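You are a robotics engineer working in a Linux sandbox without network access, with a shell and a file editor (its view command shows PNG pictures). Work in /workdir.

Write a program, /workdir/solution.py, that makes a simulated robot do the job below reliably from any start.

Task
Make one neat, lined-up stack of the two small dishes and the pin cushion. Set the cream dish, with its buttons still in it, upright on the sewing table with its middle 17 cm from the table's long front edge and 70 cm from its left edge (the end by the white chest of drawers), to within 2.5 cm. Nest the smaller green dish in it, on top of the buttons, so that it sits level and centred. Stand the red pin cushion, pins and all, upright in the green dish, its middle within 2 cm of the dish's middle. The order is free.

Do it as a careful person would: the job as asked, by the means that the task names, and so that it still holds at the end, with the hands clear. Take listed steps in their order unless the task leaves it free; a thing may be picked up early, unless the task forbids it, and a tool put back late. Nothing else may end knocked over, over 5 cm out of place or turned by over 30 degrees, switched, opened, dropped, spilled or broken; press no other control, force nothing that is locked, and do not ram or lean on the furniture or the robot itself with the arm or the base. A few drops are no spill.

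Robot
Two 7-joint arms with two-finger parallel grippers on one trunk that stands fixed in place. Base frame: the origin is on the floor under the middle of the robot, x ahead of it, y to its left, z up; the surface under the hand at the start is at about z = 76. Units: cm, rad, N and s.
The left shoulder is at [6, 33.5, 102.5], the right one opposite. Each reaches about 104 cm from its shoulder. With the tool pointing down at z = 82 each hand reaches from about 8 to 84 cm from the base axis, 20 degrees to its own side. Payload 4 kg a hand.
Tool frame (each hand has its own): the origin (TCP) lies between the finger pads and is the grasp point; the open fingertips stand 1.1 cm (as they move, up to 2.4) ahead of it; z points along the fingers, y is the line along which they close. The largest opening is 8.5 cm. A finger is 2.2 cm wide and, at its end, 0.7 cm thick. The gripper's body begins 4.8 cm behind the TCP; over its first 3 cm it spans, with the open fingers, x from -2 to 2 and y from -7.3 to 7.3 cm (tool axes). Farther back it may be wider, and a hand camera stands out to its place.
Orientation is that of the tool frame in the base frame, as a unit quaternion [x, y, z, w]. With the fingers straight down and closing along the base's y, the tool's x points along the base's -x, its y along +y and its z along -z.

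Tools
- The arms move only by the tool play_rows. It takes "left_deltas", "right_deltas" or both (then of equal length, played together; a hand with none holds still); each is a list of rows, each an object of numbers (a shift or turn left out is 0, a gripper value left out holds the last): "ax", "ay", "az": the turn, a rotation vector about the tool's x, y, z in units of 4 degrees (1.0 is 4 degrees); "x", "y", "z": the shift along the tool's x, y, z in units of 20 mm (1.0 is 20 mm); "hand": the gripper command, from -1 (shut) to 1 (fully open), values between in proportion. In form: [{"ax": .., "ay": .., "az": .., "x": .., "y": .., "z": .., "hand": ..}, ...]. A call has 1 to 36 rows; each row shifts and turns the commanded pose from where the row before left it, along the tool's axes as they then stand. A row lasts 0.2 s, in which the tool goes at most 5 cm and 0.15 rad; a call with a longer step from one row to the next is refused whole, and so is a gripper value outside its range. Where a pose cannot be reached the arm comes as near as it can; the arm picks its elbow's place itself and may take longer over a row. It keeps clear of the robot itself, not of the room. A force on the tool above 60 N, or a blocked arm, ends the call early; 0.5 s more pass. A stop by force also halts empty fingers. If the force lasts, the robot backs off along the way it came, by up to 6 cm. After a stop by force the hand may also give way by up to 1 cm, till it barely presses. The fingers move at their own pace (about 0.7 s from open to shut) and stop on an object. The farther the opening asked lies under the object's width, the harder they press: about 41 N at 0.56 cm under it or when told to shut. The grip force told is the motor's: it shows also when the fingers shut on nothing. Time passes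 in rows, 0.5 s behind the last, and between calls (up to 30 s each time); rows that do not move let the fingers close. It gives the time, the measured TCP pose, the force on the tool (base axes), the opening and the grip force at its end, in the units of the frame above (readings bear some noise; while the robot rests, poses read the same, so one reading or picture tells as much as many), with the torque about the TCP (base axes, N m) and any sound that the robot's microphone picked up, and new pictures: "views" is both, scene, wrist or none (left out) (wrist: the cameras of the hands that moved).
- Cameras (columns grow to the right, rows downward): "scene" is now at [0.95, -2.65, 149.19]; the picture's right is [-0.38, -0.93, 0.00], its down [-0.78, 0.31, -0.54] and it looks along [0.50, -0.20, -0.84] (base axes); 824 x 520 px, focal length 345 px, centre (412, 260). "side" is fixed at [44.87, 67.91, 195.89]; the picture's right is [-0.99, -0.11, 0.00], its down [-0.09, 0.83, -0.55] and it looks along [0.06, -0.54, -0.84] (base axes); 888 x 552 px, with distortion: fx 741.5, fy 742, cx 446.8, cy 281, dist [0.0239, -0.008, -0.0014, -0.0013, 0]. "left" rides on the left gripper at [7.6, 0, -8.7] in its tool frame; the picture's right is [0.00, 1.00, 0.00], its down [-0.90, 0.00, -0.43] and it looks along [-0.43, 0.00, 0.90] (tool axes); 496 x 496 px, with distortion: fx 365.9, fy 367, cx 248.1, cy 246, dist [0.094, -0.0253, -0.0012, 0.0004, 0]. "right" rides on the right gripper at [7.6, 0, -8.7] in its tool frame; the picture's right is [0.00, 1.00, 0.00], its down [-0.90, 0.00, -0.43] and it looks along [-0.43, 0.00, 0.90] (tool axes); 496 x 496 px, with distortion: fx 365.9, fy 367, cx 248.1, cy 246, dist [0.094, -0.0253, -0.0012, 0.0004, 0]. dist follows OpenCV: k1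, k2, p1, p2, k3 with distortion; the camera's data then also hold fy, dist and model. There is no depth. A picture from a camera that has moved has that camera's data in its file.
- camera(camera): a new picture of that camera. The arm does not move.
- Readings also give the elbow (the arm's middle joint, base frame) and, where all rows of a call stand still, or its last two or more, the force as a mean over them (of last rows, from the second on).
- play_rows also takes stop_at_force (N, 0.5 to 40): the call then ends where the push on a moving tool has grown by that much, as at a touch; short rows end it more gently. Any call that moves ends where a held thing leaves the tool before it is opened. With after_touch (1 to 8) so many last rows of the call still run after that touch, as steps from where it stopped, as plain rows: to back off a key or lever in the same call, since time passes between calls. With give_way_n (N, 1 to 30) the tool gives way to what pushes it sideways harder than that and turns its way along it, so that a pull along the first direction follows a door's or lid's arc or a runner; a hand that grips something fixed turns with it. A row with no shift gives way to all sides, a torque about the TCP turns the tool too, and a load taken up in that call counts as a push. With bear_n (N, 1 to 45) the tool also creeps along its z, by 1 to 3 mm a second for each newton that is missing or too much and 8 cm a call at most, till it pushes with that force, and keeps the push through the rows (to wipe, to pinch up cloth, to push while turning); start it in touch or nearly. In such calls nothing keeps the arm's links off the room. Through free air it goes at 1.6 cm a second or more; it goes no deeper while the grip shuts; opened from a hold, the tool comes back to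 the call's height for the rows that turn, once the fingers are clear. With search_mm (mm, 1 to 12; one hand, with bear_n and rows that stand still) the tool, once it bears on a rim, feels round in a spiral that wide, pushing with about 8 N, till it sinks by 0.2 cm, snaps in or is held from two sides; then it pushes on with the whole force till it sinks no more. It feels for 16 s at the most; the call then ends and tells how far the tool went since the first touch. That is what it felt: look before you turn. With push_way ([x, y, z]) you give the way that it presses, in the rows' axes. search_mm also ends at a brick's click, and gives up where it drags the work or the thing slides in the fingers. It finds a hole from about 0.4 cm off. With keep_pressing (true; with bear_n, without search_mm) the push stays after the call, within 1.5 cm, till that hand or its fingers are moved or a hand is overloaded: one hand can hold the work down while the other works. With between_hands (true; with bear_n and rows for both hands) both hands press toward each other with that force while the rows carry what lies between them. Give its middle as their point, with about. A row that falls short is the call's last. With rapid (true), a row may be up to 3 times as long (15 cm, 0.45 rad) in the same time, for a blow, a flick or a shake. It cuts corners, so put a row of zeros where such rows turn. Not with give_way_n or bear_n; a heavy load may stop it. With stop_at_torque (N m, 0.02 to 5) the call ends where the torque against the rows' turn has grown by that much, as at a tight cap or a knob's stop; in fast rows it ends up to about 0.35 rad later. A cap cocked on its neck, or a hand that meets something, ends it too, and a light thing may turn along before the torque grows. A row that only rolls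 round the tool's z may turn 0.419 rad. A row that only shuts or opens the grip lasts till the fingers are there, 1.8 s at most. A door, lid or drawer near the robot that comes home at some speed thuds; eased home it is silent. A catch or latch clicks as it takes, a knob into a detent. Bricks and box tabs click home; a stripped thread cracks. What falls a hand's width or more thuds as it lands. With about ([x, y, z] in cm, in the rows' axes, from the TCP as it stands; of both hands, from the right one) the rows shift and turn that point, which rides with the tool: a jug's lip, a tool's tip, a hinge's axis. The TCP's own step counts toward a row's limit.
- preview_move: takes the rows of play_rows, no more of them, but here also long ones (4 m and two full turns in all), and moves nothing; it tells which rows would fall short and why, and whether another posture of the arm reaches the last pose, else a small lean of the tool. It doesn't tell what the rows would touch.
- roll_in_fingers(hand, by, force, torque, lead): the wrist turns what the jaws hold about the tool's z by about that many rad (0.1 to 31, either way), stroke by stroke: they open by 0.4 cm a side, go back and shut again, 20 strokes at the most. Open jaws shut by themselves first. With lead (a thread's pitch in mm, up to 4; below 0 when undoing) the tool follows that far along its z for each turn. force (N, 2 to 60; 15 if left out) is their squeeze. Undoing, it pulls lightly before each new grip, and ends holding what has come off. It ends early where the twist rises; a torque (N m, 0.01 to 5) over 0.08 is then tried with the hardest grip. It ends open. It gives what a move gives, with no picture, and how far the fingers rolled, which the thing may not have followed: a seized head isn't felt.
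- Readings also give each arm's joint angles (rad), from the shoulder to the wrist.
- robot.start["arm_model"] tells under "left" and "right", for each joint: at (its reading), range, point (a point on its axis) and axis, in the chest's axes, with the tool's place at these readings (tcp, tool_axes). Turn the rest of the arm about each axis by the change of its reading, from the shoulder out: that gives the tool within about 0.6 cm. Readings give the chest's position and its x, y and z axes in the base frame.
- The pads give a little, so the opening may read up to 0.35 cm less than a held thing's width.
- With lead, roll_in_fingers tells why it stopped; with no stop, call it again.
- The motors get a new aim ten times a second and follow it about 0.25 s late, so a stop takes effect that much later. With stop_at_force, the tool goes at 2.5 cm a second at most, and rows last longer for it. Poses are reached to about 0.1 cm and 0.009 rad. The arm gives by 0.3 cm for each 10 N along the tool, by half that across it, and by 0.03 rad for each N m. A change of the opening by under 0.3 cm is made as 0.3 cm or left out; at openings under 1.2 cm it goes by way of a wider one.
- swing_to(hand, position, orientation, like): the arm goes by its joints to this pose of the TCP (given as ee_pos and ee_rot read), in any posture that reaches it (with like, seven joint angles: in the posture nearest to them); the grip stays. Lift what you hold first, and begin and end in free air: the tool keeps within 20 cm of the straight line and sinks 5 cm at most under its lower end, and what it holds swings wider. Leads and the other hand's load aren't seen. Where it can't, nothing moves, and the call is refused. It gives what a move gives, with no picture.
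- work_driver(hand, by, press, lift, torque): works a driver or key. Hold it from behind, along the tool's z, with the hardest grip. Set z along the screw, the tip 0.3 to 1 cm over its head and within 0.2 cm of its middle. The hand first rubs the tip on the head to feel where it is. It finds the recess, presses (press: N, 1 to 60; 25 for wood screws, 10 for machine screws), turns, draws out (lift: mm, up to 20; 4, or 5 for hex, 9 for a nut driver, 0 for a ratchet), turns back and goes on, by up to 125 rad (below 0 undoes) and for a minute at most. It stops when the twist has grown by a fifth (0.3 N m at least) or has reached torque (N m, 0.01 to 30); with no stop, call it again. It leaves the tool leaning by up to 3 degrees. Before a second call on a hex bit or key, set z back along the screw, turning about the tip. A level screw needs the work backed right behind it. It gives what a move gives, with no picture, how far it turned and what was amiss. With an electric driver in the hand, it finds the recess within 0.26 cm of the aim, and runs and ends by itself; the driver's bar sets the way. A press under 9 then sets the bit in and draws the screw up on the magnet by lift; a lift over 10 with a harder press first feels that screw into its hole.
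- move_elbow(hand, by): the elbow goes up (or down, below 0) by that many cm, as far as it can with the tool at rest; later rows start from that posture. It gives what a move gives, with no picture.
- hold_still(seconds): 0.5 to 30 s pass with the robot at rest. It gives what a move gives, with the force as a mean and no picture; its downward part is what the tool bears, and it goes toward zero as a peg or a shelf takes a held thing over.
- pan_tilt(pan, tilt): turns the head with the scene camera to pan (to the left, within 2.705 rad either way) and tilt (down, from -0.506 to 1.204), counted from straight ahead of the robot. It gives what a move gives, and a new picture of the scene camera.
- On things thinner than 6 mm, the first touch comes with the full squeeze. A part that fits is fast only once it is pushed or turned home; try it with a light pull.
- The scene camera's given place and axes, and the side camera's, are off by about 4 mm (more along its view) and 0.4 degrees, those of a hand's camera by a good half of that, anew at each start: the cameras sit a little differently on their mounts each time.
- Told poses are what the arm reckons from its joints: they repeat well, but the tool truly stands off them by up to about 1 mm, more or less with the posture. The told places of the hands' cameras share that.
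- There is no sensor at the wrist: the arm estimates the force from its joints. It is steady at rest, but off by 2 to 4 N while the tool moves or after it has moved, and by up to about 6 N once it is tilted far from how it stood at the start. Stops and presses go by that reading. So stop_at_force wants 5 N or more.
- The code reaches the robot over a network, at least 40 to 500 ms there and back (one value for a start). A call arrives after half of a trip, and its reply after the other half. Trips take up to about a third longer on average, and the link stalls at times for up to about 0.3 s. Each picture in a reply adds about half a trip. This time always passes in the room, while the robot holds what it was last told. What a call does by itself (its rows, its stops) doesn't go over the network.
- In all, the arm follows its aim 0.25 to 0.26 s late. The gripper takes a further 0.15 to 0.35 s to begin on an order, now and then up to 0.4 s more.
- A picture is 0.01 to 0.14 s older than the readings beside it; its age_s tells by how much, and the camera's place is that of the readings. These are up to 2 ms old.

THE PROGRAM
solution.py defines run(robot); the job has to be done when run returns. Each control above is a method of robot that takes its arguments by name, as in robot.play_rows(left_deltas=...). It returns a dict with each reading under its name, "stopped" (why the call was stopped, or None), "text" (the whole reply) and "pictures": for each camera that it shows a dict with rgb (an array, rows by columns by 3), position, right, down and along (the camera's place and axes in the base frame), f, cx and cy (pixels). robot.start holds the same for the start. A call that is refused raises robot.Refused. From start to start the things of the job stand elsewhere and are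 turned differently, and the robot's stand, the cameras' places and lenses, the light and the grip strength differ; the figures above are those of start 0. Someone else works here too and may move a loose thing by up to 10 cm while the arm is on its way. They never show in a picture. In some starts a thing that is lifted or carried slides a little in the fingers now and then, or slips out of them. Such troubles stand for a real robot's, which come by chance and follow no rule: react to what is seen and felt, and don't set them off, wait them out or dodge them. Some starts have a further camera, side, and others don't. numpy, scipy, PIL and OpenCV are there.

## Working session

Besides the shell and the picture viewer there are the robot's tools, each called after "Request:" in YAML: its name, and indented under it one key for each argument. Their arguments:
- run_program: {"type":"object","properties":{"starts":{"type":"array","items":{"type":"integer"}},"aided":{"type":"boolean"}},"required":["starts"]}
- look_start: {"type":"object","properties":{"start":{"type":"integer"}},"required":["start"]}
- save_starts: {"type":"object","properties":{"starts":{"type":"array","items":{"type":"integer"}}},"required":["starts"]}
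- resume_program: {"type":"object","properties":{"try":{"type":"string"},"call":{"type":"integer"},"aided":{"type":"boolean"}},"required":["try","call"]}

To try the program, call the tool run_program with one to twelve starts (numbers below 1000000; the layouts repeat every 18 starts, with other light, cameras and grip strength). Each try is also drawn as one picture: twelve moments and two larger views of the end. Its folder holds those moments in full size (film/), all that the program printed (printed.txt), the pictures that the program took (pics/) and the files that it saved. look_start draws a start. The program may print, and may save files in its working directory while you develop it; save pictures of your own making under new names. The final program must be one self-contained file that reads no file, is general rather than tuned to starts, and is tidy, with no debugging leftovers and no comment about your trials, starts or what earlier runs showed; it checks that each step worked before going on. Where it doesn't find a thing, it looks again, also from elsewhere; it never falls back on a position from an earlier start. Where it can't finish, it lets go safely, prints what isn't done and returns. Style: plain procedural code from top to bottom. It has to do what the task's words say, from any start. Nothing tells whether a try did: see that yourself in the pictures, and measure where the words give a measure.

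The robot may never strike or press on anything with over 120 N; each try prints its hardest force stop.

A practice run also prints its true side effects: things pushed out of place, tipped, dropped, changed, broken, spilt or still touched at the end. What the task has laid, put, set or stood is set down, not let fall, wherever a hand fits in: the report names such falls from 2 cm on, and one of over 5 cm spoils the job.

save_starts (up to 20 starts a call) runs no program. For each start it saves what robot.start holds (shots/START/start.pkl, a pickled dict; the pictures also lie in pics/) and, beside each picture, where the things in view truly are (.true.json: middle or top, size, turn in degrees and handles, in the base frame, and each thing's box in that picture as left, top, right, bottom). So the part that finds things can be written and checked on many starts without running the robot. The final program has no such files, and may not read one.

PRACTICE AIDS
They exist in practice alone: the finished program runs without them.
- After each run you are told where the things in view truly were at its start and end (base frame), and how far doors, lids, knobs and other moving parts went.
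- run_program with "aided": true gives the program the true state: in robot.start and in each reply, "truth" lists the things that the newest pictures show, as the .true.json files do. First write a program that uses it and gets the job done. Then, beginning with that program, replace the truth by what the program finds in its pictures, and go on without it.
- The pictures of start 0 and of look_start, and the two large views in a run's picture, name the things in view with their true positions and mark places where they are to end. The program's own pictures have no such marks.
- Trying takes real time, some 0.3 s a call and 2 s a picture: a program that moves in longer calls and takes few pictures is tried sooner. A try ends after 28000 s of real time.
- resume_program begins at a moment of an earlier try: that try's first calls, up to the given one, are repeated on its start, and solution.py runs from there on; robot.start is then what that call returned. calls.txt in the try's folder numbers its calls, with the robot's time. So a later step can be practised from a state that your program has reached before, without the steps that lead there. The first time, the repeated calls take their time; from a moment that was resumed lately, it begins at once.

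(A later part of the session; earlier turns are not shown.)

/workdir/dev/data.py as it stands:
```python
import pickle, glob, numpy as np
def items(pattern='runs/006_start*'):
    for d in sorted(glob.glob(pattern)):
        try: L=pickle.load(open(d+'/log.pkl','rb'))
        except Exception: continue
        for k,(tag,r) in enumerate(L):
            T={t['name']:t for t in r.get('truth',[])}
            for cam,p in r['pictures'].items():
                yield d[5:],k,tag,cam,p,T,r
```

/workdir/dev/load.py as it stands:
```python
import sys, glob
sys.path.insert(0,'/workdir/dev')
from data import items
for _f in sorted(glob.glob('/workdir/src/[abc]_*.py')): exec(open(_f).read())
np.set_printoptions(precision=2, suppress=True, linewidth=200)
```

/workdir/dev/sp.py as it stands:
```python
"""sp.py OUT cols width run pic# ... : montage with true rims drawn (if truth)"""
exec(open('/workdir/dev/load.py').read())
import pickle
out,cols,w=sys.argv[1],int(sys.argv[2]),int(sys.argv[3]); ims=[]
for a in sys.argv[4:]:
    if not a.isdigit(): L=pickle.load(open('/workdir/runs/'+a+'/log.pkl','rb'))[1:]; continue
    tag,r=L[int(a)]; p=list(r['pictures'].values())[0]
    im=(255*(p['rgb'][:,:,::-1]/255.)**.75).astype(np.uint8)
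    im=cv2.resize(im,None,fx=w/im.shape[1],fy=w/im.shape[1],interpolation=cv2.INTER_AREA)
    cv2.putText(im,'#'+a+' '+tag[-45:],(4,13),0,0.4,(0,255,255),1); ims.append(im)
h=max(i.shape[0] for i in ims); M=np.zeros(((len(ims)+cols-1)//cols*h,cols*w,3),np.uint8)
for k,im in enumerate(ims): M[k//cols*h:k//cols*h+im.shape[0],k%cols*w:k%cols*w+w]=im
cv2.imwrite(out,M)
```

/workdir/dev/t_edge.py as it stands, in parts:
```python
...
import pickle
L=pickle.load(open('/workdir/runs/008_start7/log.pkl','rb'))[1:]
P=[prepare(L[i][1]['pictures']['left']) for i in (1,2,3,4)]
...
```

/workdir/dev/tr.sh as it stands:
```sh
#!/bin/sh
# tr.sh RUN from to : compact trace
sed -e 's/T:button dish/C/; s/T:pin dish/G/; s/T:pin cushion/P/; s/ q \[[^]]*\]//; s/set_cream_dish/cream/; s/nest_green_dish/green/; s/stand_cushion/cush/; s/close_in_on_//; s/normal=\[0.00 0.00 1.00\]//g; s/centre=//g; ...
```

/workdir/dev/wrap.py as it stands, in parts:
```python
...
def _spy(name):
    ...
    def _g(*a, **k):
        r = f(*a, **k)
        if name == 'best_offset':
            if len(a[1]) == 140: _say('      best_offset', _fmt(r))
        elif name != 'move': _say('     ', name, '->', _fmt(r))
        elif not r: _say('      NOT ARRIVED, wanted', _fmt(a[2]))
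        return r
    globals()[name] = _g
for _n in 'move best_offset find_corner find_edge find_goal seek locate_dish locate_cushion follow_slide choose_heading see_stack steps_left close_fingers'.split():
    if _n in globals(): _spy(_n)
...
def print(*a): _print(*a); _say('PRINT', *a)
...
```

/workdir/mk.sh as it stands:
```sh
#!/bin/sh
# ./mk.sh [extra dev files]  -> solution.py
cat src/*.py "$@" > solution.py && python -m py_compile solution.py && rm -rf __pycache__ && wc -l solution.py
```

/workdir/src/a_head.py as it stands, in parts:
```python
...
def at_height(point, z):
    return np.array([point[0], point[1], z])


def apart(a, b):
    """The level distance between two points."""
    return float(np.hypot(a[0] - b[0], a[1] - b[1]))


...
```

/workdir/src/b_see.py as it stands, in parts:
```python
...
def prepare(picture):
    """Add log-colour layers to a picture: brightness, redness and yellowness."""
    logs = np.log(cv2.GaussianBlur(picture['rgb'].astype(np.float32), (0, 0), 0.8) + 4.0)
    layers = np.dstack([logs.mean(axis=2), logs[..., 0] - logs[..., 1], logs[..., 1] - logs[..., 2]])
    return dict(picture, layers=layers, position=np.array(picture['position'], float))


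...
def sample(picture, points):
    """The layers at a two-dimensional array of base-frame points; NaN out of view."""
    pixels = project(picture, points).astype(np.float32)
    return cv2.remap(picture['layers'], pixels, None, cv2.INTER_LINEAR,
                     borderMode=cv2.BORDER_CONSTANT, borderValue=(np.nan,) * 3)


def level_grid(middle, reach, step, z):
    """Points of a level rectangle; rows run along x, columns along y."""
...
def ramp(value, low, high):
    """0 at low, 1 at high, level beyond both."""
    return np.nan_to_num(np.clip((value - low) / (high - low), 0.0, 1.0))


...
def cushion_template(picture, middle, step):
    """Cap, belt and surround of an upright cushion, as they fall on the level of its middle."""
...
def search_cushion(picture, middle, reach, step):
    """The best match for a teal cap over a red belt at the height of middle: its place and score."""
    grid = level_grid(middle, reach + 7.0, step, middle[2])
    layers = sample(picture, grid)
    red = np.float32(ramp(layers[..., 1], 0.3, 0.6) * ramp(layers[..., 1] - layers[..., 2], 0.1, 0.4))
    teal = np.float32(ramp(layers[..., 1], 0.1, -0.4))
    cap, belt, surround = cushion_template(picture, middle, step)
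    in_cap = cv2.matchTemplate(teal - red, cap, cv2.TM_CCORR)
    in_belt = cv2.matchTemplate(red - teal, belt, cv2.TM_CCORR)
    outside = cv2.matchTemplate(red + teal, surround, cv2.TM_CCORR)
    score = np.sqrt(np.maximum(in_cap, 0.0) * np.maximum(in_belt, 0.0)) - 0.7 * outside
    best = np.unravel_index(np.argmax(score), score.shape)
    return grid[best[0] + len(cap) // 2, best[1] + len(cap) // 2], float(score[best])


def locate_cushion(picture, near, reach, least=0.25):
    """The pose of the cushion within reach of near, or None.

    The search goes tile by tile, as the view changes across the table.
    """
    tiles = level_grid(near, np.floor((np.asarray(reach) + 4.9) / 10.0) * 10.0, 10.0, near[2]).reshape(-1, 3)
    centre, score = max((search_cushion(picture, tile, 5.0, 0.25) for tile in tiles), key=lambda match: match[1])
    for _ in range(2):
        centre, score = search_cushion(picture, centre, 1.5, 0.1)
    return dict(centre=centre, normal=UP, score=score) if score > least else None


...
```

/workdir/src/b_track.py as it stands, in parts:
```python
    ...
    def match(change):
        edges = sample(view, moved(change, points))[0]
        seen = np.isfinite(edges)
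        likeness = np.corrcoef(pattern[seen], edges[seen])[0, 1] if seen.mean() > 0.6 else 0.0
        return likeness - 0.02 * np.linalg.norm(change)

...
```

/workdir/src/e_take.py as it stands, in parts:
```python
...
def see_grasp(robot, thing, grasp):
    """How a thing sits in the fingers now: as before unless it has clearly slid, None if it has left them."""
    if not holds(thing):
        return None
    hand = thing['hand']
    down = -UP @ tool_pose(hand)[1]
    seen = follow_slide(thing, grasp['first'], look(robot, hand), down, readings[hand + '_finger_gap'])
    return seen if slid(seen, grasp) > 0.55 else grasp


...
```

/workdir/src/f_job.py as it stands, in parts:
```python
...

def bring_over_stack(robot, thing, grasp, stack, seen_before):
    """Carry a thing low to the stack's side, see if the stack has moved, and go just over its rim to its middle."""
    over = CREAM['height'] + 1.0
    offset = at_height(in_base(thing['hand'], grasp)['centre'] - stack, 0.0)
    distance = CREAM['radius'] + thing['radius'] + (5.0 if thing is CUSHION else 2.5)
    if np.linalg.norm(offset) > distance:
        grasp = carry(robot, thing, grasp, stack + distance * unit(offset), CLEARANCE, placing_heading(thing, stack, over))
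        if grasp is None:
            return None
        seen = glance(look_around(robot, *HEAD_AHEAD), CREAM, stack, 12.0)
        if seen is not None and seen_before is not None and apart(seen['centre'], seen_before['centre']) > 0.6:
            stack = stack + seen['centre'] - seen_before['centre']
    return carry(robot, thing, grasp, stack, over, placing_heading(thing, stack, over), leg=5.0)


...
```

```bash
cd /workdir; cat > dev/t_cush2.py <<'E'
exec(open('/workdir/dev/load.py').read())
import collections, pickle, json
V=None
def search_cushion(picture, middle, reach, step):
    grid = level_grid(middle, reach + 7.0, step, middle[2])
    layers = sample(picture, grid)
    red = np.float32(ramp(layers[..., 1], 0.3, 0.6) * ramp(layers[..., 1] - layers[..., 2], 0.1, 0.4))
    teal = np.float32(ramp(layers[..., 1], V[0], V[1]))
    cap, belt, surround = cushion_template(picture, middle, step)
    in_cap = cv2.matchTemplate(teal - red, cap, cv2.TM_CCORR)
    in_belt = cv2.matchTemplate(red - V[2]*teal, belt, cv2.TM_CCORR)
    outside = cv2.matchTemplate(red + V[3]*teal, surround, cv2.TM_CCORR)
    score = np.sqrt(np.maximum(in_cap, 0.0) * np.maximum(in_belt, 0.0)) - 0.7 * outside
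    best = np.unravel_index(np.argmax(score), score.shape)
    return grid[best[0] + len(cap) // 2, best[1] + len(cap) // 2], float(score[best])
D=[]
for run,k,tag,cam,p,T,r in items('runs/0*_start*'):
    if cam not in('right','scene') or 'pin cushion' not in T: continue
    c=np.array(T['pin cushion']['centre']); kind=None
    if 'survey' in tag and cam=='right':
        kind='stack+' if c[2]>79.5 else ('stackG' if T['pin dish']['centre'][2]>77.8 else 'stack0')
        if kind!='stack+': c=at_height(T['button dish']['centre'],79.85)
    elif ('close_in_on_cushion' in tag or tag=='cushion gripped'): kind='near' if np.linalg.norm(p['position']-c)<13 else 'approach'
    elif cam=='scene' and 'stand_cushion>seek' in tag: kind='scene'
    if kind: D.append((kind,prepare(p),c))
for s in range(18):
    st=pickle.load(open('shots/%d/start.pkl'%s,'rb')); T={t['name']:t for t in json.load(open('shots/%d/pics/000_scene.true.json'%s))} if isinstance(json.load(open('shots/%d/pics/000_scene.true.json'%s)),list) else {t['name']:t for t in json.load(open('shots/%d/pics/000_scene.true.json'%s))['things']}
    if 'pin cushion' in T: D.append(('scene',prepare(st['pictures']['scene']),np.array(T['pin cushion']['centre'])))
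for V in [(.1,-.4,1,1),(.1,-.4,.3,.5),(0,-.5,.3,1),(-.1,-.5,.3,1),(-.1,-.5,0,1),(-.1,-.45,.5,.5)]:
    R=collections.defaultdict(list)
    for kind,P,c in D:
        f=locate_cushion(P,c,0.0,-9); R[kind].append((f['score'],apart(f['centre'],c)))
        if kind=='scene' and len(R[kind])%3==0:
            ts=level_grid(np.array([62,0,0]),(30,50),10.,78.25).reshape(-1,3)
            R['false'].append((max(s for q,s in (search_cushion(P,t,5.,.25) for t in ts) if apart(q,c)>5),0))
    print(V); print('   '+' | '.join('%s %.2f..%.2f e%.2f/%.2f'%(k,min(x[0] for x in v),max(x[0] for x in v),np.mean([x[1] for x in v]),max(x[1] for x in v)) for k,v in sorted(R.items())))
E
time python dev/t_cush2.py
```

```text
(0.1, -0.4, 1, 1)
   approach 0.49..0.52 e0.41/0.51 | false 0.00..0.09 e0.00/0.00 | near 0.06..0.37 e0.21/0.43 | scene -0.00..0.56 e1.59/7.18 | stack+ 0.15..0.25 e0.35/0.75 | stack0 0.06..0.08 e2.79/2.91 | stackG -0.02..-0.01 e9.17/9.28
(0.1, -0.4, 0.3, 0.5)
   approach 0.54..0.56 e0.40/0.51 | false 0.01..0.12 e0.00/0.00 | near 0.38..0.46 e0.21/0.40 | scene -0.00..0.57 e1.52/6.05 | stack+ 0.35..0.41 e0.38/0.75 | stack0 0.06..0.11 e2.79/2.91 | stackG -0.01..-0.01 e9.17/9.28
(0, -0.5, 0.3, 1)
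   approach 0.52..0.54 e0.41/0.51 | false 0.00..0.04 e0.00/0.00 | near 0.37..0.45 e0.21/0.40 | scene -0.00..0.48 e1.35/4.57 | stack+ 0.35..0.41 e0.38/0.75 | stack0 0.04..0.05 e2.87/3.03 | stackG -0.01..-0.00 e9.18/9.28
(-0.1, -0.5, 0.3, 1)
   approach 0.52..0.55 e0.41/0.51 | false 0.00..0.04 e0.00/0.00 | near 0.38..0.46 e0.21/0.40 | scene -0.00..0.44 e1.67/7.21 | stack+ 0.42..0.46 e0.35/0.75 | stack0 0.03..0.05 e2.91/3.08 | stackG -0.00..0.00 e9.81/10.70
(-0.1, -0.5, 0, 1)
   approach 0.52..0.56 e0.41/0.51 | false 0.00..0.04 e0.00/0.00 | near 0.44..0.49 e0.23/0.41 | scene -0.00..0.44 e1.45/4.59 | stack+ 0.44..0.47 e0.38/0.75 | stack0 0.03..0.05 e3.14/4.10 | stackG -0.00..0.00 e9.90/10.70
(-0.1, -0.45, 0.5, 0.5)
   approach 0.52..0.56 e0.39/0.51 | false 0.00..0.07 e0.00/0.00 | near 0.34..0.45 e0.22/0.41 | scene -0.00..0.46 e1.46/4.59 | stack+ 0.42..0.45 e0.35/0.75 | stack0 0.04..0.05 e2.87/3.03 | stackG -0.00..0.00 e10.18/11.24
real	0m17.343s
user	0m16.926s
sys	0m0.544s
```

```bash
cd /workdir; sed -i 's/^for V in .*/for V in [(-.05,-.45,0,1)]:/' dev/t_cush2.py; echo "    print(sorted((round(a,2),round(b,1)) for a,b in R['scene']))" >> dev/t_cush2.py; python dev/t_cush2.py
python - <<'E'
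s=open('src/b_see.py').read()
s=s.replace("ramp(layers[..., 1], 0.1, -0.4)","ramp(layers[..., 1], -0.05, -0.45)").replace("cv2.matchTemplate(red - teal, belt","cv2.matchTemplate(red, belt")
s=s.replace("def locate_cushion(picture, near, reach, least=0.25):","def locate_cushion(picture, near, reach):").replace("if score > least else None","if score > 0.2 else None")
open('src/b_see.py','w').write(s)
import re
for f in ('src/d_find.py','src/e_take.py'):
    s=open(f).read(); s=re.sub(r", least=[0-9.]+","",s); open(f,'w').write(s)
E
grep -n least src/*; ./mk.sh dev/wrap.py
```

```text
(-0.05, -0.45, 0, 1)
   approach 0.53..0.56 e0.42/0.61 | false 0.00..0.05 e0.00/0.00 | near 0.44..0.49 e0.22/0.36 | scene -0.00..0.48 e1.33/4.57 | stack+ 0.40..0.45 e0.38/0.75 | stack0 0.04..0.06 e2.87/3.03 | stackG -0.00..0.00 e9.39/10.24
[(0.0, 1.1), (-0.0, 4.6), (0.01, 2.1), (0.11, 2.2), (0.13, 1.5), (0.14, 0.7), (0.16, 1.7), (0.19, 1.9), (0.28, 0.7), (0.3, 0.7), (0.35, 2.0), (0.36, 1.0), (0.38, 1.1), (0.39, 1.4), (0.41, 0.8), (0.41, 0.9), (0.42, 0.3), (0.42, 1.1), (0.43, 0.2), (0.43, 1.5), (0.45, 2.1), (0.48, 0.6), (0.48, 0.6)]
src/a_head.py:8:from scipy.optimize import least_squares
src/b_see.py:161:        change = least_squares(lambda c: np.r_[rim_misses(guess + c @ freedom, rays, eye, radius), 0.02 * c],
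1008 solution.py
```

Request:
run_program:
  starts: [8,9,12,14,15,16,17,3]
  aided: true

```text
start 8: the program ran to its end; ended at 276 s after 168 calls; force stops 0; side effects: none; picture: runs/010_start8/film.png
truly, at the start (base frame, cm): button dish middle [76.0, 24.0, 77.8], turned -90.0 degrees; sewing table top [33.5, -35.0, 76.0], turned -90.0 degrees; pin dish middle [67.9, -11.1, 77.1], turned 69.0 degrees; pin cushion middle [81.4, -18.5, 78.3], turned -90.0 degrees; needle bar middle [72.1, -33.8, 92.7], slid to 0.0 (shut 0.0, open 2.5); foot pressure dial middle [75.8, -24.3, 101.8], turned to -0.0 degrees (shut -60.0, open 60.0); red tension dial middle [69.0, -42.2, 102.6], turned to -0.0 degrees (shut -60.0, open 60.0); feed dog middle [72.0, -33.5, 86.9], slid to 0.0 (shut -0.3, open 0.3); green tension dial middle [69.0, -44.9, 102.6], turned to -0.0 degrees (shut -60.0, open 60.0); presser foot middle [73.8, -33.6, 88.7], slid to -0.0 (shut -0.1, open 0.5); pink thread middle [76.7, -34.5, 107.5]; yellow tension dial middle [69.0, -47.5, 102.6], turned to -0.0 degrees (shut -60.0, open 60.0); woven swatch middle [54.0, -3.1, 76.1], its own corners [[47.4, 0.9, 76.1], [48.0, -7.6, 76.1], [60.5, -7.0, 76.1], [59.9, 1.4, 76.1]], 100% lying open; white thread tail middle [77.9, -31.0, 87.2]; blue tension dial middle [69.0, -50.1, 102.6], turned to -0.0 degrees (shut -60.0, open 60.0); serger middle [79.5, -45.2, 100.5], turned -90.0 degrees
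truly, at the end (base frame, cm): button dish middle [37.9, 4.9, 77.8], turned -180.0 degrees; sewing table top [33.5, -35.0, 76.0], turned -90.0 degrees; pin dish middle [37.7, 5.0, 78.1], turned 162.0 degrees; pin cushion middle [37.6, 5.2, 80.0], turned 37.0 degrees; blue tension dial middle [69.0, -50.1, 102.6], turned to -0.0 degrees (shut -60.0, open 60.0); pedal middle [54.2, -65.0, 79.7], turned to -0.0 degrees (shut 0.0, open 12.0); yellow tension dial middle [69.0, -47.5, 102.6], turned to -0.0 degrees (shut -60.0, open 60.0); green tension dial middle [69.0, -44.9, 102.6], turned to -0.0 degrees (shut -60.0, open 60.0); red tension dial middle [69.0, -42.2, 102.6], turned to -0.0 degrees (shut -60.0, open 60.0); foot control middle [54.2, -65.0, 76.9], turned -90.0 degrees; front cover middle [61.7, -48.0, 78.6], turned to 90.0 degrees (shut 0.0, open 90.0)
truly, parts that move: needle bar slides from 0 (shut) to 25 (open) mm: 0 at the start, 0 to 0 on the way, 0 at the end; foot pressure dial turns from -60 (shut) to 60 (open) degrees: -0 at the start, -0 to -0 on the way, -0 at the end; red tension dial turns from -60 (shut) to 60 (open) degrees: -0 at the start, -0 to -0 on the way, -0 at the end; feed dog slides from -3 (shut) to 3 (open) mm: 0 at the start, 0 to 0 on the way, 0 at the end; green tension dial turns from -60 (shut) to 60 (open) degrees: -0 at the start, -0 to -0 on the way, -0 at the end; presser foot slides from -1 (shut) to 5 (open) mm: -0 at the start, -0 to -0 on the way, -0 at the end; yellow tension dial turns from -60 (shut) to 60 (open) degrees: -0 at the start, -0 to -0 on the way, -0 at the end; blue tension dial turns from -60 (shut) to 60 (open) degrees: -0 at the start, -0 to -0 on the way, -0 at the end
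The cream dish cannot be carried on; putting it down.
Done: the cream dish is 0.1 cm from its place, the green dish 0.3 cm and the cushion 0.7 cm off centre.

start 9: the program ran to its end; ended at 242 s after 142 calls; force stops 0; side effects: none; picture: runs/010_start9/film.png
truly, at the start (base frame, cm): button dish middle [81.0, 19.0, 77.8], turned -90.0 degrees; sewing table top [38.5, -40.0, 76.0], turned -90.0 degrees; pin dish middle [72.9, -16.8, 77.1], turned 137.0 degrees; pin cushion middle [86.4, -23.4, 78.3], turned -90.0 degrees; striped fabric middle [66.7, 48.6, 77.3], its own corners [[54.3, 63.1, 77.3], [54.6, 35.7, 77.5], [77.4, 35.0, 77.3], [77.0, 62.3, 77.3]], 100% lying open; wool pressing mat top [66.5, 49.0, 77.2], turned -90.0 degrees; woven swatch middle [59.0, -8.1, 76.1], its own corners [[52.4, -4.1, 76.1], [53.0, -12.6, 76.1], [65.5, -12.0, 76.1], [64.9, -3.6, 76.1]], 100% lying open; foot pressure dial middle [80.8, -29.3, 101.8], turned to -0.0 degrees (shut -60.0, open 60.0); red tension dial middle [74.1, -47.2, 102.6], turned to -0.0 degrees (shut -60.0, open 60.0); needle bar middle [77.1, -38.8, 92.7], slid to 0.0 (shut 0.0, open 2.5); pink thread middle [81.7, -39.5, 107.5]
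truly, at the end (base frame, cm): button dish middle [43.1, -0.5, 77.8], turned -165.0 degrees; sewing table top [38.5, -40.0, 76.0], turned -90.0 degrees; pin dish middle [43.1, -0.3, 78.2], turned -135.0 degrees; pin cushion middle [43.2, -0.4, 80.0], turned 36.0 degrees
truly, parts that move: foot pressure dial turns from -60 (shut) to 60 (open) degrees: -0 at the start, -0 to -0 on the way, -0 at the end; red tension dial turns from -60 (shut) to 60 (open) degrees: -0 at the start, -0 to -0 on the way, -0 at the end; needle bar slides from 0 (shut) to 25 (open) mm: 0 at the start, 0 to 0 on the way, 0 at the end; tweezer leg turns from 0 (shut) to 5 (open) degrees: -0 at the start, -0 to -0 on the way, -0 at the end; needle air button slides from 0 (shut) to 3 (open) mm: -0 at the start, -0 to -0 on the way, -0 at the end; feed dog slides from -3 (shut) to 3 (open) mm: 0 at the start, 0 to 0 on the way, 0 at the end; presser foot slides from -1 (shut) to 5 (open) mm: -0 at the start, -0 to -0 on the way, -0 at the end
Done: the cream dish is 0.4 cm from its place, the green dish 0.2 cm and the cushion 0.6 cm off centre.

start 12: the program ran to its end; ended at 242 s after 150 calls; force stops 0; side effects: none; picture: runs/010_start12/film.png
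truly, at the start (base frame, cm): button dish middle [81.0, 14.0, 77.8], turned -90.0 degrees; sewing table top [38.5, -45.0, 76.0], turned -90.0 degrees; pin dish middle [72.8, -20.3, 77.1], turned -84.0 degrees; pin cushion middle [86.4, -28.5, 78.3], turned -90.0 degrees; woven swatch middle [59.0, -13.1, 76.1], its own corners [[52.4, -9.1, 76.1], [53.0, -17.6, 76.1], [65.5, -17.0, 76.1], [64.9, -8.6, 76.1]], 100% lying open; foot pressure dial middle [80.8, -34.3, 101.8], turned to -0.0 degrees (shut -60.0, open 60.0); woven swatch middle [59.5, -1.6, 76.1], its own corners [[53.6, 3.3, 76.1], [52.9, -5.1, 76.1], [65.3, -6.5, 76.1], [66.0, 1.9, 76.1]], 100% lying open; tweezer leg middle [68.2, -6.2, 76.4], turned to -0.0 degrees (shut 0.0, open 5.0); tweezers middle [68.8, -7.0, 76.4], turned -90.0 degrees; red tension dial middle [74.0, -52.2, 102.6], turned to -0.0 degrees (shut -60.0, open 60.0); presser foot middle [78.8, -43.6, 88.7], slid to -0.0 (shut -0.1, open 0.5); pink thread middle [81.7, -44.5, 107.5]; lint brush middle [72.1, -3.2, 76.5], turned -85.0 degrees; button pin middle [84.2, -28.7, 80.4], turned -103.0 degrees; button pin middle [84.3, -27.4, 79.6], turned -175.0 degrees; green tension dial middle [74.0, -54.9, 102.6], turned to -0.0 degrees (shut -60.0, open 60.0)
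truly, at the end (base frame, cm): button dish middle [43.3, -5.0, 77.8], turned -171.0 degrees; sewing table top [38.5, -45.0, 76.0], turned -90.0 degrees; pin dish middle [43.1, -5.2, 78.2], turned 8.0 degrees; pin cushion middle [43.1, -5.4, 80.0], turned 35.0 degrees
truly, parts that move: foot pressure dial turns from -60 (shut) to 60 (open) degrees: -0 at the start, -0 to -0 on the way, -0 at the end; tweezer leg turns from 0 (shut) to 5 (open) degrees: -0 at the start, -0 to -0 on the way, -0 at the end; red tension dial turns from -60 (shut) to 60 (open) degrees: -0 at the start, -0 to -0 on the way, -0 at the end; presser foot slides from -1 (shut) to 5 (open) mm: -0 at the start, -0 to -0 on the way, -0 at the end; green tension dial turns from -60 (shut) to 60 (open) degrees: -0 at the start, -0 to -0 on the way, -0 at the end; needle air button slides from 0 (shut) to 3 (open) mm: -0 at the start, -0 to -0 on the way, -0 at the end; needle bar slides from 0 (shut) to 25 (open) mm: 0 at the start, 0 to 0 on the way, 0 at the end
Done: the cream dish is 0.1 cm from its place, the green dish 0.3 cm and the cushion 0.3 cm off centre.

start 14: the program ran to its end; ended at 208 s after 141 calls; force stops 0; side effects: none; picture: runs/010_start14/film.png
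truly, at the start (base frame, cm): button dish middle [76.0, 14.0, 77.8], turned -90.0 degrees; sewing table top [33.5, -45.0, 76.0], turned -90.0 degrees; pin dish middle [70.7, -20.5, 77.1], turned 94.0 degrees; pin cushion middle [81.4, -28.5, 78.3], turned -90.0 degrees; fabric offcut middle [54.5, 17.2, 76.1], its own corners [[49.7, 18.2, 76.1], [50.1, 15.8, 76.1], [59.3, 16.3, 76.1], [58.8, 18.8, 76.1]], 100% lying open; needle air button middle [69.6, -39.0, 98.3], slid to -0.0 (shut 0.0, open 0.3); jersey swatch middle [54.0, 9.4, 76.0], its own corners [[47.5, 13.5, 76.0], [47.9, 5.0, 76.0], [60.4, 5.3, 76.0], [60.0, 13.8, 76.0]], 100% lying open; fabric offcut middle [54.4, 21.1, 76.1], its own corners [[50.0, 23.3, 76.1], [49.8, 20.8, 76.1], [58.8, 19.0, 76.1], [59.0, 21.5, 76.1]], 100% lying open; tailors chalk middle [65.2, 14.6, 76.3], turned -60.0 degrees; tailors chalk middle [65.3, 8.5, 76.3], turned -90.0 degrees; foot pressure dial middle [75.8, -34.3, 101.8], turned to -0.0 degrees (shut -60.0, open 60.0); woven swatch middle [54.5, -1.6, 76.1], its own corners [[48.6, 3.3, 76.1], [47.9, -5.1, 76.1], [60.3, -6.5, 76.1], [61.0, 1.9, 76.1]], 100% lying open; red tension dial middle [69.0, -52.2, 102.6], turned to -0.0 degrees (shut -60.0, open 60.0); needle bar middle [72.1, -43.8, 92.7], slid to 0.0 (shut 0.0, open 2.5); button middle [73.8, 13.3, 76.9], turned 110.0 degrees; green tension dial middle [69.0, -54.9, 102.6], turned to -0.0 degrees (shut -60.0, open 60.0)
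truly, at the end (base frame, cm): button dish middle [38.0, -5.8, 77.8], turned -170.0 degrees; sewing table top [33.5, -45.0, 76.0], turned -90.0 degrees; pin dish middle [38.2, -6.0, 78.2], turned -172.0 degrees; pin cushion middle [38.2, -5.8, 80.0], turned 39.0 degrees; red tension dial middle [69.0, -52.2, 102.6], turned to -0.0 degrees (shut -60.0, open 60.0); green tension dial middle [69.0, -54.9, 102.6], turned to -0.0 degrees (shut -60.0, open 60.0); yellow tension dial middle [69.0, -57.5, 102.6], turned to -0.0 degrees (shut -60.0, open 60.0); blue tension dial middle [69.0, -60.1, 102.6], turned to -0.0 degrees (shut -60.0, open 60.0); needle air button middle [69.6, -39.0, 98.3], slid to -0.0 (shut 0.0, open 0.3)
truly, parts that move: needle air button slides from 0 (shut) to 3 (open) mm: -0 at the start, -0 to -0 on the way, -0 at the end; foot pressure dial turns from -60 (shut) to 60 (open) degrees: -0 at the start, -0 to -0 on the way, -0 at the end; red tension dial turns from -60 (shut) to 60 (open) degrees: -0 at the start, -0 to -0 on the way, -0 at the end; needle bar slides from 0 (shut) to 25 (open) mm: 0 at the start, 0 to 0 on the way, 0 at the end; green tension dial turns from -60 (shut) to 60 (open) degrees: -0 at the start, -0 to -0 on the way, -0 at the end; feed dog slides from -3 (shut) to 3 (open) mm: 0 at the start, 0 to 0 on the way, 0 at the end; presser foot slides from -1 (shut) to 5 (open) mm: -0 at the start, -0 to -0 on the way, -0 at the end; yellow tension dial turns from -60 (shut) to 60 (open) degrees: -0 at the start, -0 to -0 on the way, -0 at the end
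Done: the cream dish is 0.6 cm from its place, the green dish 0.2 cm and the cushion 0.6 cm off centre.

start 15: the program ran to its end; ended at 247 s after 143 calls; force stops 0; side effects: none; picture: runs/010_start15/film.png
truly, at the start (base frame, cm): button dish middle [86.0, 19.0, 77.8], turned -90.0 degrees; sewing table top [43.5, -40.0, 76.0], turned -90.0 degrees; pin dish middle [78.8, -20.0, 77.1], turned 61.0 degrees; pin cushion middle [91.4, -23.5, 78.3], turned -90.0 degrees; needle air button middle [79.6, -34.0, 98.3], slid to -0.0 (shut 0.0, open 0.3); red tension dial middle [79.0, -47.2, 102.6], turned to -0.0 degrees (shut -60.0, open 60.0); foot pressure dial middle [85.8, -29.3, 101.8], turned to -0.0 degrees (shut -60.0, open 60.0); green tension dial middle [79.0, -49.9, 102.6], turned to -0.0 degrees (shut -60.0, open 60.0); needle bar middle [82.1, -38.8, 92.7], slid to 0.0 (shut 0.0, open 2.5); woven swatch middle [64.0, -8.1, 76.1], its own corners [[57.4, -4.1, 76.1], [58.0, -12.6, 76.1], [70.5, -12.0, 76.1], [69.9, -3.6, 76.1]], 100% lying open; yellow tension dial middle [79.0, -52.5, 102.6], turned to -0.0 degrees (shut -60.0, open 60.0); pink thread middle [86.7, -39.5, 107.5]; feed dog middle [82.0, -38.5, 86.9], slid to 0.0 (shut -0.3, open 0.3); presser foot middle [83.8, -38.6, 88.7], slid to -0.0 (shut -0.1, open 0.5); striped fabric middle [71.7, 48.6, 77.3], its own corners [[59.3, 63.1, 77.3], [59.7, 35.7, 77.5], [82.4, 34.9, 77.3], [82.1, 62.3, 77.3]], 100% lying open; blue tension dial middle [79.0, -55.1, 102.6], turned to -0.0 degrees (shut -60.0, open 60.0)
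truly, at the end (base frame, cm): button dish middle [48.4, -0.1, 77.8], turned -174.0 degrees; sewing table top [43.5, -40.0, 76.0], turned -90.0 degrees; pin dish middle [48.1, -0.1, 78.2], turned 160.0 degrees; pin cushion middle [47.5, -0.3, 80.0], turned 35.0 degrees
truly, parts that move: needle air button slides from 0 (shut) to 3 (open) mm: -0 at the start, -0 to -0 on the way, -0 at the end; red tension dial turns from -60 (shut) to 60 (open) degrees: -0 at the start, -0 to -0 on the way, -0 at the end; foot pressure dial turns from -60 (shut) to 60 (open) degrees: -0 at the start, -0 to -0 on the way, -0 at the end; green tension dial turns from -60 (shut) to 60 (open) degrees: -0 at the start, -0 to -0 on the way, -0 at the end; needle bar slides from 0 (shut) to 25 (open) mm: 0 at the start, 0 to 0 on the way, 0 at the end; yellow tension dial turns from -60 (shut) to 60 (open) degrees: -0 at the start, -0 to -0 on the way, -0 at the end; feed dog slides from -3 (shut) to 3 (open) mm: 0 at the start, 0 to 0 on the way, 0 at the end; presser foot slides from -1 (shut) to 5 (open) mm: -0 at the start, -0 to -0 on the way, -0 at the end
Done: the cream dish is 0.8 cm from its place, the green dish 0.3 cm and the cushion 0.2 cm off centre.

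start 16: the program ran to its end; ended at 294 s after 162 calls; force stops 0; side effects: none; picture: runs/010_start16/film.png
truly, at the start (base frame, cm): button dish middle [81.0, 19.0, 77.8], turned -90.0 degrees; sewing table top [38.5, -40.0, 76.0], turned -90.0 degrees; pin dish middle [73.5, -17.6, 77.1], turned 127.0 degrees; pin cushion middle [86.4, -23.5, 78.3], turned -90.0 degrees; foot pressure dial middle [80.8, -29.3, 101.8], turned to -0.0 degrees (shut -60.0, open 60.0); red tension dial middle [74.0, -47.2, 102.6], turned to -0.0 degrees (shut -60.0, open 60.0); needle bar middle [77.1, -38.8, 92.7], slid to 0.0 (shut 0.0, open 2.5); woven swatch middle [59.0, -8.1, 76.1], its own corners [[52.4, -4.1, 76.1], [53.0, -12.6, 76.1], [65.5, -12.0, 76.1], [64.9, -3.6, 76.1]], 100% lying open; green tension dial middle [74.0, -49.9, 102.6], turned to -0.0 degrees (shut -60.0, open 60.0); pink thread middle [81.7, -39.5, 107.5]; feed dog middle [77.0, -38.5, 86.9], slid to 0.0 (shut -0.3, open 0.3); presser foot middle [78.8, -38.6, 88.7], slid to -0.0 (shut -0.1, open 0.5); yellow tension dial middle [74.0, -52.5, 102.6], turned to -0.0 degrees (shut -60.0, open 60.0); blue tension dial middle [74.0, -55.1, 102.6], turned to -0.0 degrees (shut -60.0, open 60.0); white thread tail middle [82.9, -36.0, 87.2]; woven swatch middle [59.5, 3.4, 76.1], its own corners [[53.6, 8.3, 76.1], [52.9, -0.1, 76.1], [65.3, -1.5, 76.1], [66.0, 6.9, 76.1]], 100% lying open
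truly, at the end (base frame, cm): button dish middle [42.8, -1.1, 77.8], turned -167.0 degrees; sewing table top [38.5, -40.0, 76.0], turned -90.0 degrees; pin dish middle [42.8, -1.4, 78.2], turned -141.0 degrees; pin cushion middle [42.6, -1.9, 80.0], turned 37.0 degrees
truly, parts that move: foot pressure dial turns from -60 (shut) to 60 (open) degrees: -0 at the start, -0 to -0 on the way, -0 at the end; red tension dial turns from -60 (shut) to 60 (open) degrees: -0 at the start, -0 to -0 on the way, -0 at the end; needle bar slides from 0 (shut) to 25 (open) mm: 0 at the start, 0 to 0 on the way, 0 at the end; green tension dial turns from -60 (shut) to 60 (open) degrees: -0 at the start, -0 to -0 on the way, -0 at the end; feed dog slides from -3 (shut) to 3 (open) mm: 0 at the start, 0 to 0 on the way, 0 at the end; presser foot slides from -1 (shut) to 5 (open) mm: -0 at the start, -0 to -0 on the way, -0 at the end; yellow tension dial turns from -60 (shut) to 60 (open) degrees: -0 at the start, -0 to -0 on the way, -0 at the end; blue tension dial turns from -60 (shut) to 60 (open) degrees: -0 at the start, -0 to -0 on the way, -0 at the end
Done: the cream dish is 1.4 cm from its place, the green dish 0.3 cm and the cushion 0.5 cm off centre.

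start 17: the program ran to its end; ended at 220 s after 147 calls; force stops 0; side effects: none; picture: runs/010_start17/film.png
truly, at the start (base frame, cm): button dish middle [86.0, 19.0, 77.8], turned -90.0 degrees; sewing table top [43.5, -40.0, 76.0], turned -90.0 degrees; pin dish middle [78.3, -18.4, 77.1], turned 31.0 degrees; pin cushion middle [91.4, -23.5, 78.3], turned -90.0 degrees; fabric offcut middle [64.5, 22.2, 76.1], its own corners [[59.7, 23.2, 76.1], [60.1, 20.8, 76.1], [69.3, 21.3, 76.1], [68.8, 23.8, 76.1]], 100% lying open; jersey swatch middle [64.0, 14.4, 76.0], its own corners [[57.5, 18.5, 76.0], [57.9, 10.0, 76.0], [70.4, 10.3, 76.0], [70.0, 18.8, 76.0]], 100% lying open; fabric offcut middle [64.4, 26.1, 76.1], its own corners [[60.0, 28.3, 76.1], [59.8, 25.8, 76.1], [68.8, 24.0, 76.1], [69.0, 26.5, 76.1]], 100% lying open; woven swatch middle [64.5, 3.4, 76.1], its own corners [[58.6, 8.3, 76.1], [57.9, -0.1, 76.1], [70.3, -1.5, 76.1], [71.0, 6.9, 76.1]], 100% lying open; tailors chalk middle [75.3, 19.6, 76.3], turned -60.0 degrees; woven swatch middle [64.0, -8.1, 76.1], its own corners [[57.4, -4.1, 76.1], [58.0, -12.6, 76.1], [70.5, -12.0, 76.1], [69.9, -3.6, 76.1]], 100% lying open; tailors chalk middle [75.3, 13.5, 76.3], turned -90.0 degrees; foot pressure dial middle [85.8, -29.3, 101.8], turned to -0.0 degrees (shut -60.0, open 60.0); red tension dial middle [79.0, -47.2, 102.6], turned to -0.0 degrees (shut -60.0, open 60.0); needle bar middle [82.1, -38.8, 92.7], slid to 0.0 (shut 0.0, open 2.5); green tension dial middle [79.0, -49.9, 102.6], turned to -0.0 degrees (shut -60.0, open 60.0); tweezers middle [73.8, -2.0, 76.4], turned -90.0 degrees
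truly, at the end (base frame, cm): button dish middle [48.3, 0.2, 77.8], turned -173.0 degrees; sewing table top [43.5, -40.0, 76.0], turned -90.0 degrees; pin dish middle [48.1, 0.3, 78.2], turned 124.0 degrees; pin cushion middle [47.7, -0.1, 80.0], turned 43.0 degrees
truly, parts that move: foot pressure dial turns from -60 (shut) to 60 (open) degrees: -0 at the start, -0 to -0 on the way, -0 at the end; red tension dial turns from -60 (shut) to 60 (open) degrees: -0 at the start, -0 to -0 on the way, -0 at the end; needle bar slides from 0 (shut) to 25 (open) mm: 0 at the start, 0 to 0 on the way, 0 at the end; green tension dial turns from -60 (shut) to 60 (open) degrees: -0 at the start, -0 to -0 on the way, -0 at the end; feed dog slides from -3 (shut) to 3 (open) mm: 0 at the start, 0 to 0 on the way, 0 at the end; yellow tension dial turns from -60 (shut) to 60 (open) degrees: -0 at the start, -0 to -0 on the way, -0 at the end; presser foot slides from -1 (shut) to 5 (open) mm: -0 at the start, -0 to -0 on the way, -0 at the end; blue tension dial turns from -60 (shut) to 60 (open) degrees: -0 at the start, -0 to -0 on the way, -0 at the end
Done: the cream dish is 0.3 cm from its place, the green dish 0.2 cm and the cushion 0.3 cm off centre.

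start 3: the program ran to its end; ended at 204 s after 140 calls; force stops 0; side effects: none; picture: runs/010_start3/film.png
truly, at the start (base frame, cm): button dish middle [86.0, 14.0, 77.8], turned -90.0 degrees; sewing table top [43.5, -45.0, 76.0], turned -90.0 degrees; pin dish middle [79.0, -24.0, 77.1], turned 155.0 degrees; pin cushion middle [91.4, -28.5, 78.3], turned -90.0 degrees; fabric offcut middle [64.5, 17.2, 76.1], its own corners [[59.7, 18.2, 76.1], [60.1, 15.8, 76.1], [69.3, 16.3, 76.1], [68.8, 18.8, 76.1]], 100% lying open; fabric offcut middle [64.4, 21.1, 76.1], its own corners [[60.0, 23.3, 76.1], [59.8, 20.8, 76.1], [68.8, 19.0, 76.1], [69.0, 21.5, 76.1]], 100% lying open; jersey swatch middle [64.0, 9.4, 76.0], its own corners [[57.5, 13.5, 76.0], [57.9, 5.0, 76.0], [70.4, 5.3, 76.0], [70.0, 13.8, 76.0]], 100% lying open; woven swatch middle [64.0, -13.1, 76.1], its own corners [[57.4, -9.1, 76.1], [58.0, -17.6, 76.1], [70.5, -17.0, 76.1], [69.9, -8.6, 76.1]], 100% lying open; woven swatch middle [64.5, -1.6, 76.1], its own corners [[58.6, 3.3, 76.1], [57.9, -5.1, 76.1], [70.3, -6.5, 76.1], [71.0, 1.9, 76.1]], 100% lying open; tailors chalk middle [75.2, 14.6, 76.3], turned -60.0 degrees; tailors chalk middle [75.3, 8.5, 76.3], turned -90.0 degrees
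truly, at the end (base frame, cm): button dish middle [48.3, -5.4, 77.8], turned -172.0 degrees; sewing table top [43.5, -45.0, 76.0], turned -90.0 degrees; pin dish middle [48.3, -5.3, 78.2], turned -116.0 degrees; pin cushion middle [48.2, -5.6, 80.0], turned 39.0 degrees
truly, parts that move: tweezer leg turns from 0 (shut) to 5 (open) degrees: -0 at the start, -0 to -0 on the way, -0 at the end; needle air button slides from 0 (shut) to 3 (open) mm: -0 at the start, -0 to -0 on the way, -0 at the end; foot pressure dial turns from -60 (shut) to 60 (open) degrees: -0 at the start, -0 to -0 on the way, -0 at the end; needle bar slides from 0 (shut) to 25 (open) mm: 0 at the start, 0 to 0 on the way, 0 at the end; presser foot slides from -1 (shut) to 5 (open) mm: -0 at the start, -0 to -0 on the way, -0 at the end
Done: the cream dish is 0.3 cm from its place, the green dish 0.0 cm and the cushion 0.4 cm off centre.
```

```bash
cd /workdir; cat > dev/dig.py <<'E'
"""dig.py RUNGLOB : one-paragraph digest per trace"""
import sys,glob,re
for d in sorted(glob.glob('/workdir/runs/'+sys.argv[1])):
    try: L=open(d+'/trace.txt').read().split('\n')
    except Exception: continue
    out=[];n=0;who=''
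    for l in L:
        m=re.match(r'(\d+) (\S+) (\S+)',l)
        if m:
            n=int(m[1])
            if not m[2].startswith('pic'): who=m[3].replace('set_cream_dish','C').replace('nest_green_dish','G').replace('stand_cushion','P').replace('close_in_on_','').replace('bring_over_stack','bos')
        if 'best_offset' in l: out.append('e'+l.split(',')[1].strip(' )'))
        elif 'find_goal ->' in l: out.append('goal'+l.split('->')[1].replace(' 76.00',''))
        elif l.startswith('PRINT') and 'Done' not in l: out.append('%d"%s"'%(n,l[10:50]))
        elif 'stopped' in l or 'ended' in l: out.append('%d STOP(%s%s)'%(n,who,' slip' if 'left the' in l else ''))
        elif 'NOT ARRIVED' in l and not (out and out[-1].startswith('%d STOP'%n)): out.append('%d NA(%s)'%(n,who))
        elif 'REFUSED' in l or 'Traceback' in l: out.append(l[:150])
        elif 'steps_left' in l: out.append('%d>%s'%(n,l.split('-> (')[1].split(',')[0][:9]))
        elif re.search(r'(seek|locate_dish) -> None',l) and 'survey' not in who: out.append('%d none'%n)
    print(d.split('/')[-1],' '.join(out))
E
python dev/dig.py '010_*'
```

```text
010_start12 e0.94 e1.00 goal [43.15 -5.14] 15>set the c 53>nest the  97>stand the 150>)
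010_start14 e0.98 e1.00 goal [37.76 -5.31] 15>set the c 51>nest the  91>stand the 141>)
010_start15 e0.97 e1.00 goal [48.22 -0.46] 15>set the c 54>nest the  94>stand the 133 STOP(P>lower) 143>)
010_start16 e1.00 e1.00 goal [42.92 -0.17] 15>set the c 56>nest the  104>stand the 162>)
010_start17 e0.92 e1.00 goal [48.19 -0.25] 15>set the c 55>nest the  96>stand the 147>)
010_start3 e0.95 e1.00 goal [47.93 -5.36] 15>set the c 51>nest the  91>stand the 130 STOP(P>lower) 140>)
010_start8 e0.69 e1.00 goal [37.85 4.97] 15>set the c 40"cream dish cannot be carried on; putting" 46>set the c 77>nest the  117>stand the 168>)
010_start9 e0.96 e1.00 goal [43.02 -0.34] 15>set the c 52>nest the  93>stand the 142>)
```

```bash
cd /workdir; dev/tr.sh 010_start8 25 46 | sed 's/ G \[.*//'; echo; dev/tr.sh 010_start16 27 56 | sed 's/ G \[.*//' | grep -v "carry l"
```

```text
25 pic#10 left C [75.8, 24.1, 77.8] t0
 close_fingers -> {[-0.08 -5.08 2.54] n[0.01 -0.39 -0.92]}
26 55.2 cream>take l [70.03, 25.15, 82.42] F [0.1, -0.7, -2.1] gap 0.64 29.2 
27 pic#11 left C [75.7, 24.2, 80.2] t1
 follow_slide -> {[-0.08 -5.08 2.64] n[0.01 -0.39 -0.92]}
 choose_heading -> -85.00
28 57.4 cream>carry l [64.94, 23.46, 82.57] F [1.0, -0.1, -1.6] gap 0.99 10.0 
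29 pic#12 left C [70.4, 21.4, 80.1] t1
 follow_slide -> {[-0.13 -5.08 2.84] n[0.01 -0.39 -0.92]}
30 59.5 cream>carry l [59.94, 21.67, 82.48] F [2.1, 0.3, -0.5] gap 0.64 29.3 
31 pic#13 left C [65.0, 18.6, 80.1] t1
 follow_slide -> {[-0.08 -5.08 2.89] n[0.01 -0.39 -0.92]}
32 61.5 cream>carry l [55.24, 19.79, 82.48] F [2.5, 0.3, -0.6] gap 0.68 30.2 
33 pic#14 left C [60.1, 16.1, 78.7] t10
 follow_slide -> {[-0.11 -5.06 4.44] n[0.01 -0.39 -0.92]}
34 63.2 cream>carry l [55.25, 19.76, 84.31] F [0.0, -0.5, -1.3] gap 0.68 29.9 
35 64.2 cream>carry l [54.6, 20.32, 84.26] F [0.6, -0.8, 0.0] gap 0.68 30.4 
36 pic#15 left C [59.5, 16.6, 80.5] t10
 follow_slide -> {[-0.15 -5.11 3.46] n[0.02 -0.20 -0.98]}
37 66.1 cream>carry l [55.16, 19.78, 84.54] F [0.5, 0.4, -0.1] gap 0.68 29.6 
38 pic#16 left C [59.4, 16.6, 79.7] t19
 follow_slide -> {[-0.19 -5.00 2.85] n[0.06 -0.07 -1.00]}
39 67.8 cream>carry l [55.58, 19.36, 84.77] F [0.1, 0.2, -1.1] gap 0.64 29.8 
40 pic#17 left C [59.3, 16.4, 79.4] t23
 follow_slide -> {[-0.27 -5.11 4.28] n[0.01 -0.39 -0.92]}
PRINT The cream dish cannot be carried on; putting it down.
41 69.7 cream>let_go>grip l [55.59, 19.38, 84.77] F [0.5, -0.3, 0.1] gap 1.8 0.1 
42 72.0 cream>let_go>back_off l [55.64, 19.63, 87.75] F [-0.1, 0.0, 0.0] gap 1.8 0.0 
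43 73.5 cream>let_go>back_off l [55.52, 20.08, 92.75] F [1.1, -0.5, -1.1] gap 1.8 0.1 
44 75.2 cream>park l [55.52, 20.09, 100.03] F [0.9, -0.4, -0.1] gap 8.51 0.1 
45 78.4 cream>park>swing l [28.07, 50.01, 107.94] F [1.0, 0.5, 0.1] gap 8.51 0.1 
46 pic#18 scene C [58.2, 16.9, 77.9] t0
 seek -> {[58.49 17.07 79.60] share=0.89}
 steps_left -> (set the cream dish, nest the green dish, stand the pin cushion)
 choose_heading -> -10.00

27 pic#11 left C [80.7, 18.8, 80.2] t1
 follow_slide -> {[0.24 -5.14 2.59] n[0.01 -0.40 -0.92]}
 choose_heading -> -85.00
29 pic#12 left C [75.3, 16.0, 80.4] t0
 follow_slide -> {[0.23 -5.14 2.64] n[0.01 -0.40 -0.92]}
31 pic#13 left C [70.0, 13.3, 80.4] t0
 follow_slide -> {[0.23 -5.14 2.64] n[0.01 -0.40 -0.92]}
33 pic#14 left C [64.6, 10.5, 80.3] t1
 follow_slide -> {[0.23 -5.14 2.69] n[0.01 -0.40 -0.92]}
35 pic#15 left C [59.2, 7.8, 80.3] t1
 follow_slide -> {[0.23 -5.14 2.69] n[0.01 -0.40 -0.92]}
37 pic#16 left C [53.8, 5.0, 80.4] t1
 follow_slide -> {[0.23 -5.14 2.69] n[0.01 -0.40 -0.92]}
39 pic#17 left C [48.4, 2.3, 80.4] t1
 follow_slide -> {[0.23 -5.13 2.69] n[0.01 -0.40 -0.92]}
41 pic#18 left C [43.0, -0.5, 80.4] t1
 follow_slide -> {[0.23 -5.14 2.74] n[0.01 -0.40 -0.92]}
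42 79.0 cream>lower l [42.63, 5.41, 79.87] F [0.4, 0.0, 1.2] gap 0.61 28.2 
43 80.5 cream>let_go>grip l [42.58, 5.44, 79.81] F [0.3, -0.1, 0.6] gap 1.79 0.2 
44 83.0 cream>let_go>back_off l [42.57, 6.65, 82.62] F [-0.1, 0.1, -1.5] gap 1.79 0.1 
45 84.6 cream>let_go>back_off l [42.37, 8.65, 87.22] F [-0.1, -0.1, -1.1] gap 1.79 0.1 
46 86.6 cream>park l [42.33, 8.55, 99.97] F [-0.3, -0.9, -1.7] gap 8.48 0.0 
47 91.0 cream>park>swing l [27.99, 50.01, 108.07] F [-0.7, -0.9, -1.0] gap 8.48 0.0 
48 pic#19 scene C [43.0, -0.6, 77.8] t0
50 pic#20 scene C [43.0, -0.6, 77.8] t0
52 pic#21 scene C [43.0, -0.6, 77.8] t0
 seek -> {[43.93 -1.24 79.60] share=0.72}
53 100.8 survey>look_down_at r [38.66, -0.7, 97.94] F [-1.0, -0.4, -1.1] gap 8.51 0.0 
54 pic#22 right C [43.0, -0.6, 77.8] t0
 locate_dish -> {[42.69 -1.07 79.87] n[-0.01 -0.01 1.00] share=1.00}
 locate_cushion -> None
 locate_dish -> None
 see_stack -> ({[42.69 -1.07 79.60] share=1.00}, None, None)
55 102.8 survey>park r [38.66, -0.75, 100.04] F [-4.3, -1.3, 0.3] gap 8.51 0.0 
56 106.2 survey>park>swing r [27.99, -50.03, 108.01] F [-3.1, 0.4, -1.8] gap 8.51 0.2 
 steps_left -> (nest the green dish, stand the pin cushion)
```

```bash
cd /workdir; python dev/sp.py v/a.png 4 375 010_start8 10 13 14 15 16 17 010_start16 19 21
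```

```text
(no output)
```

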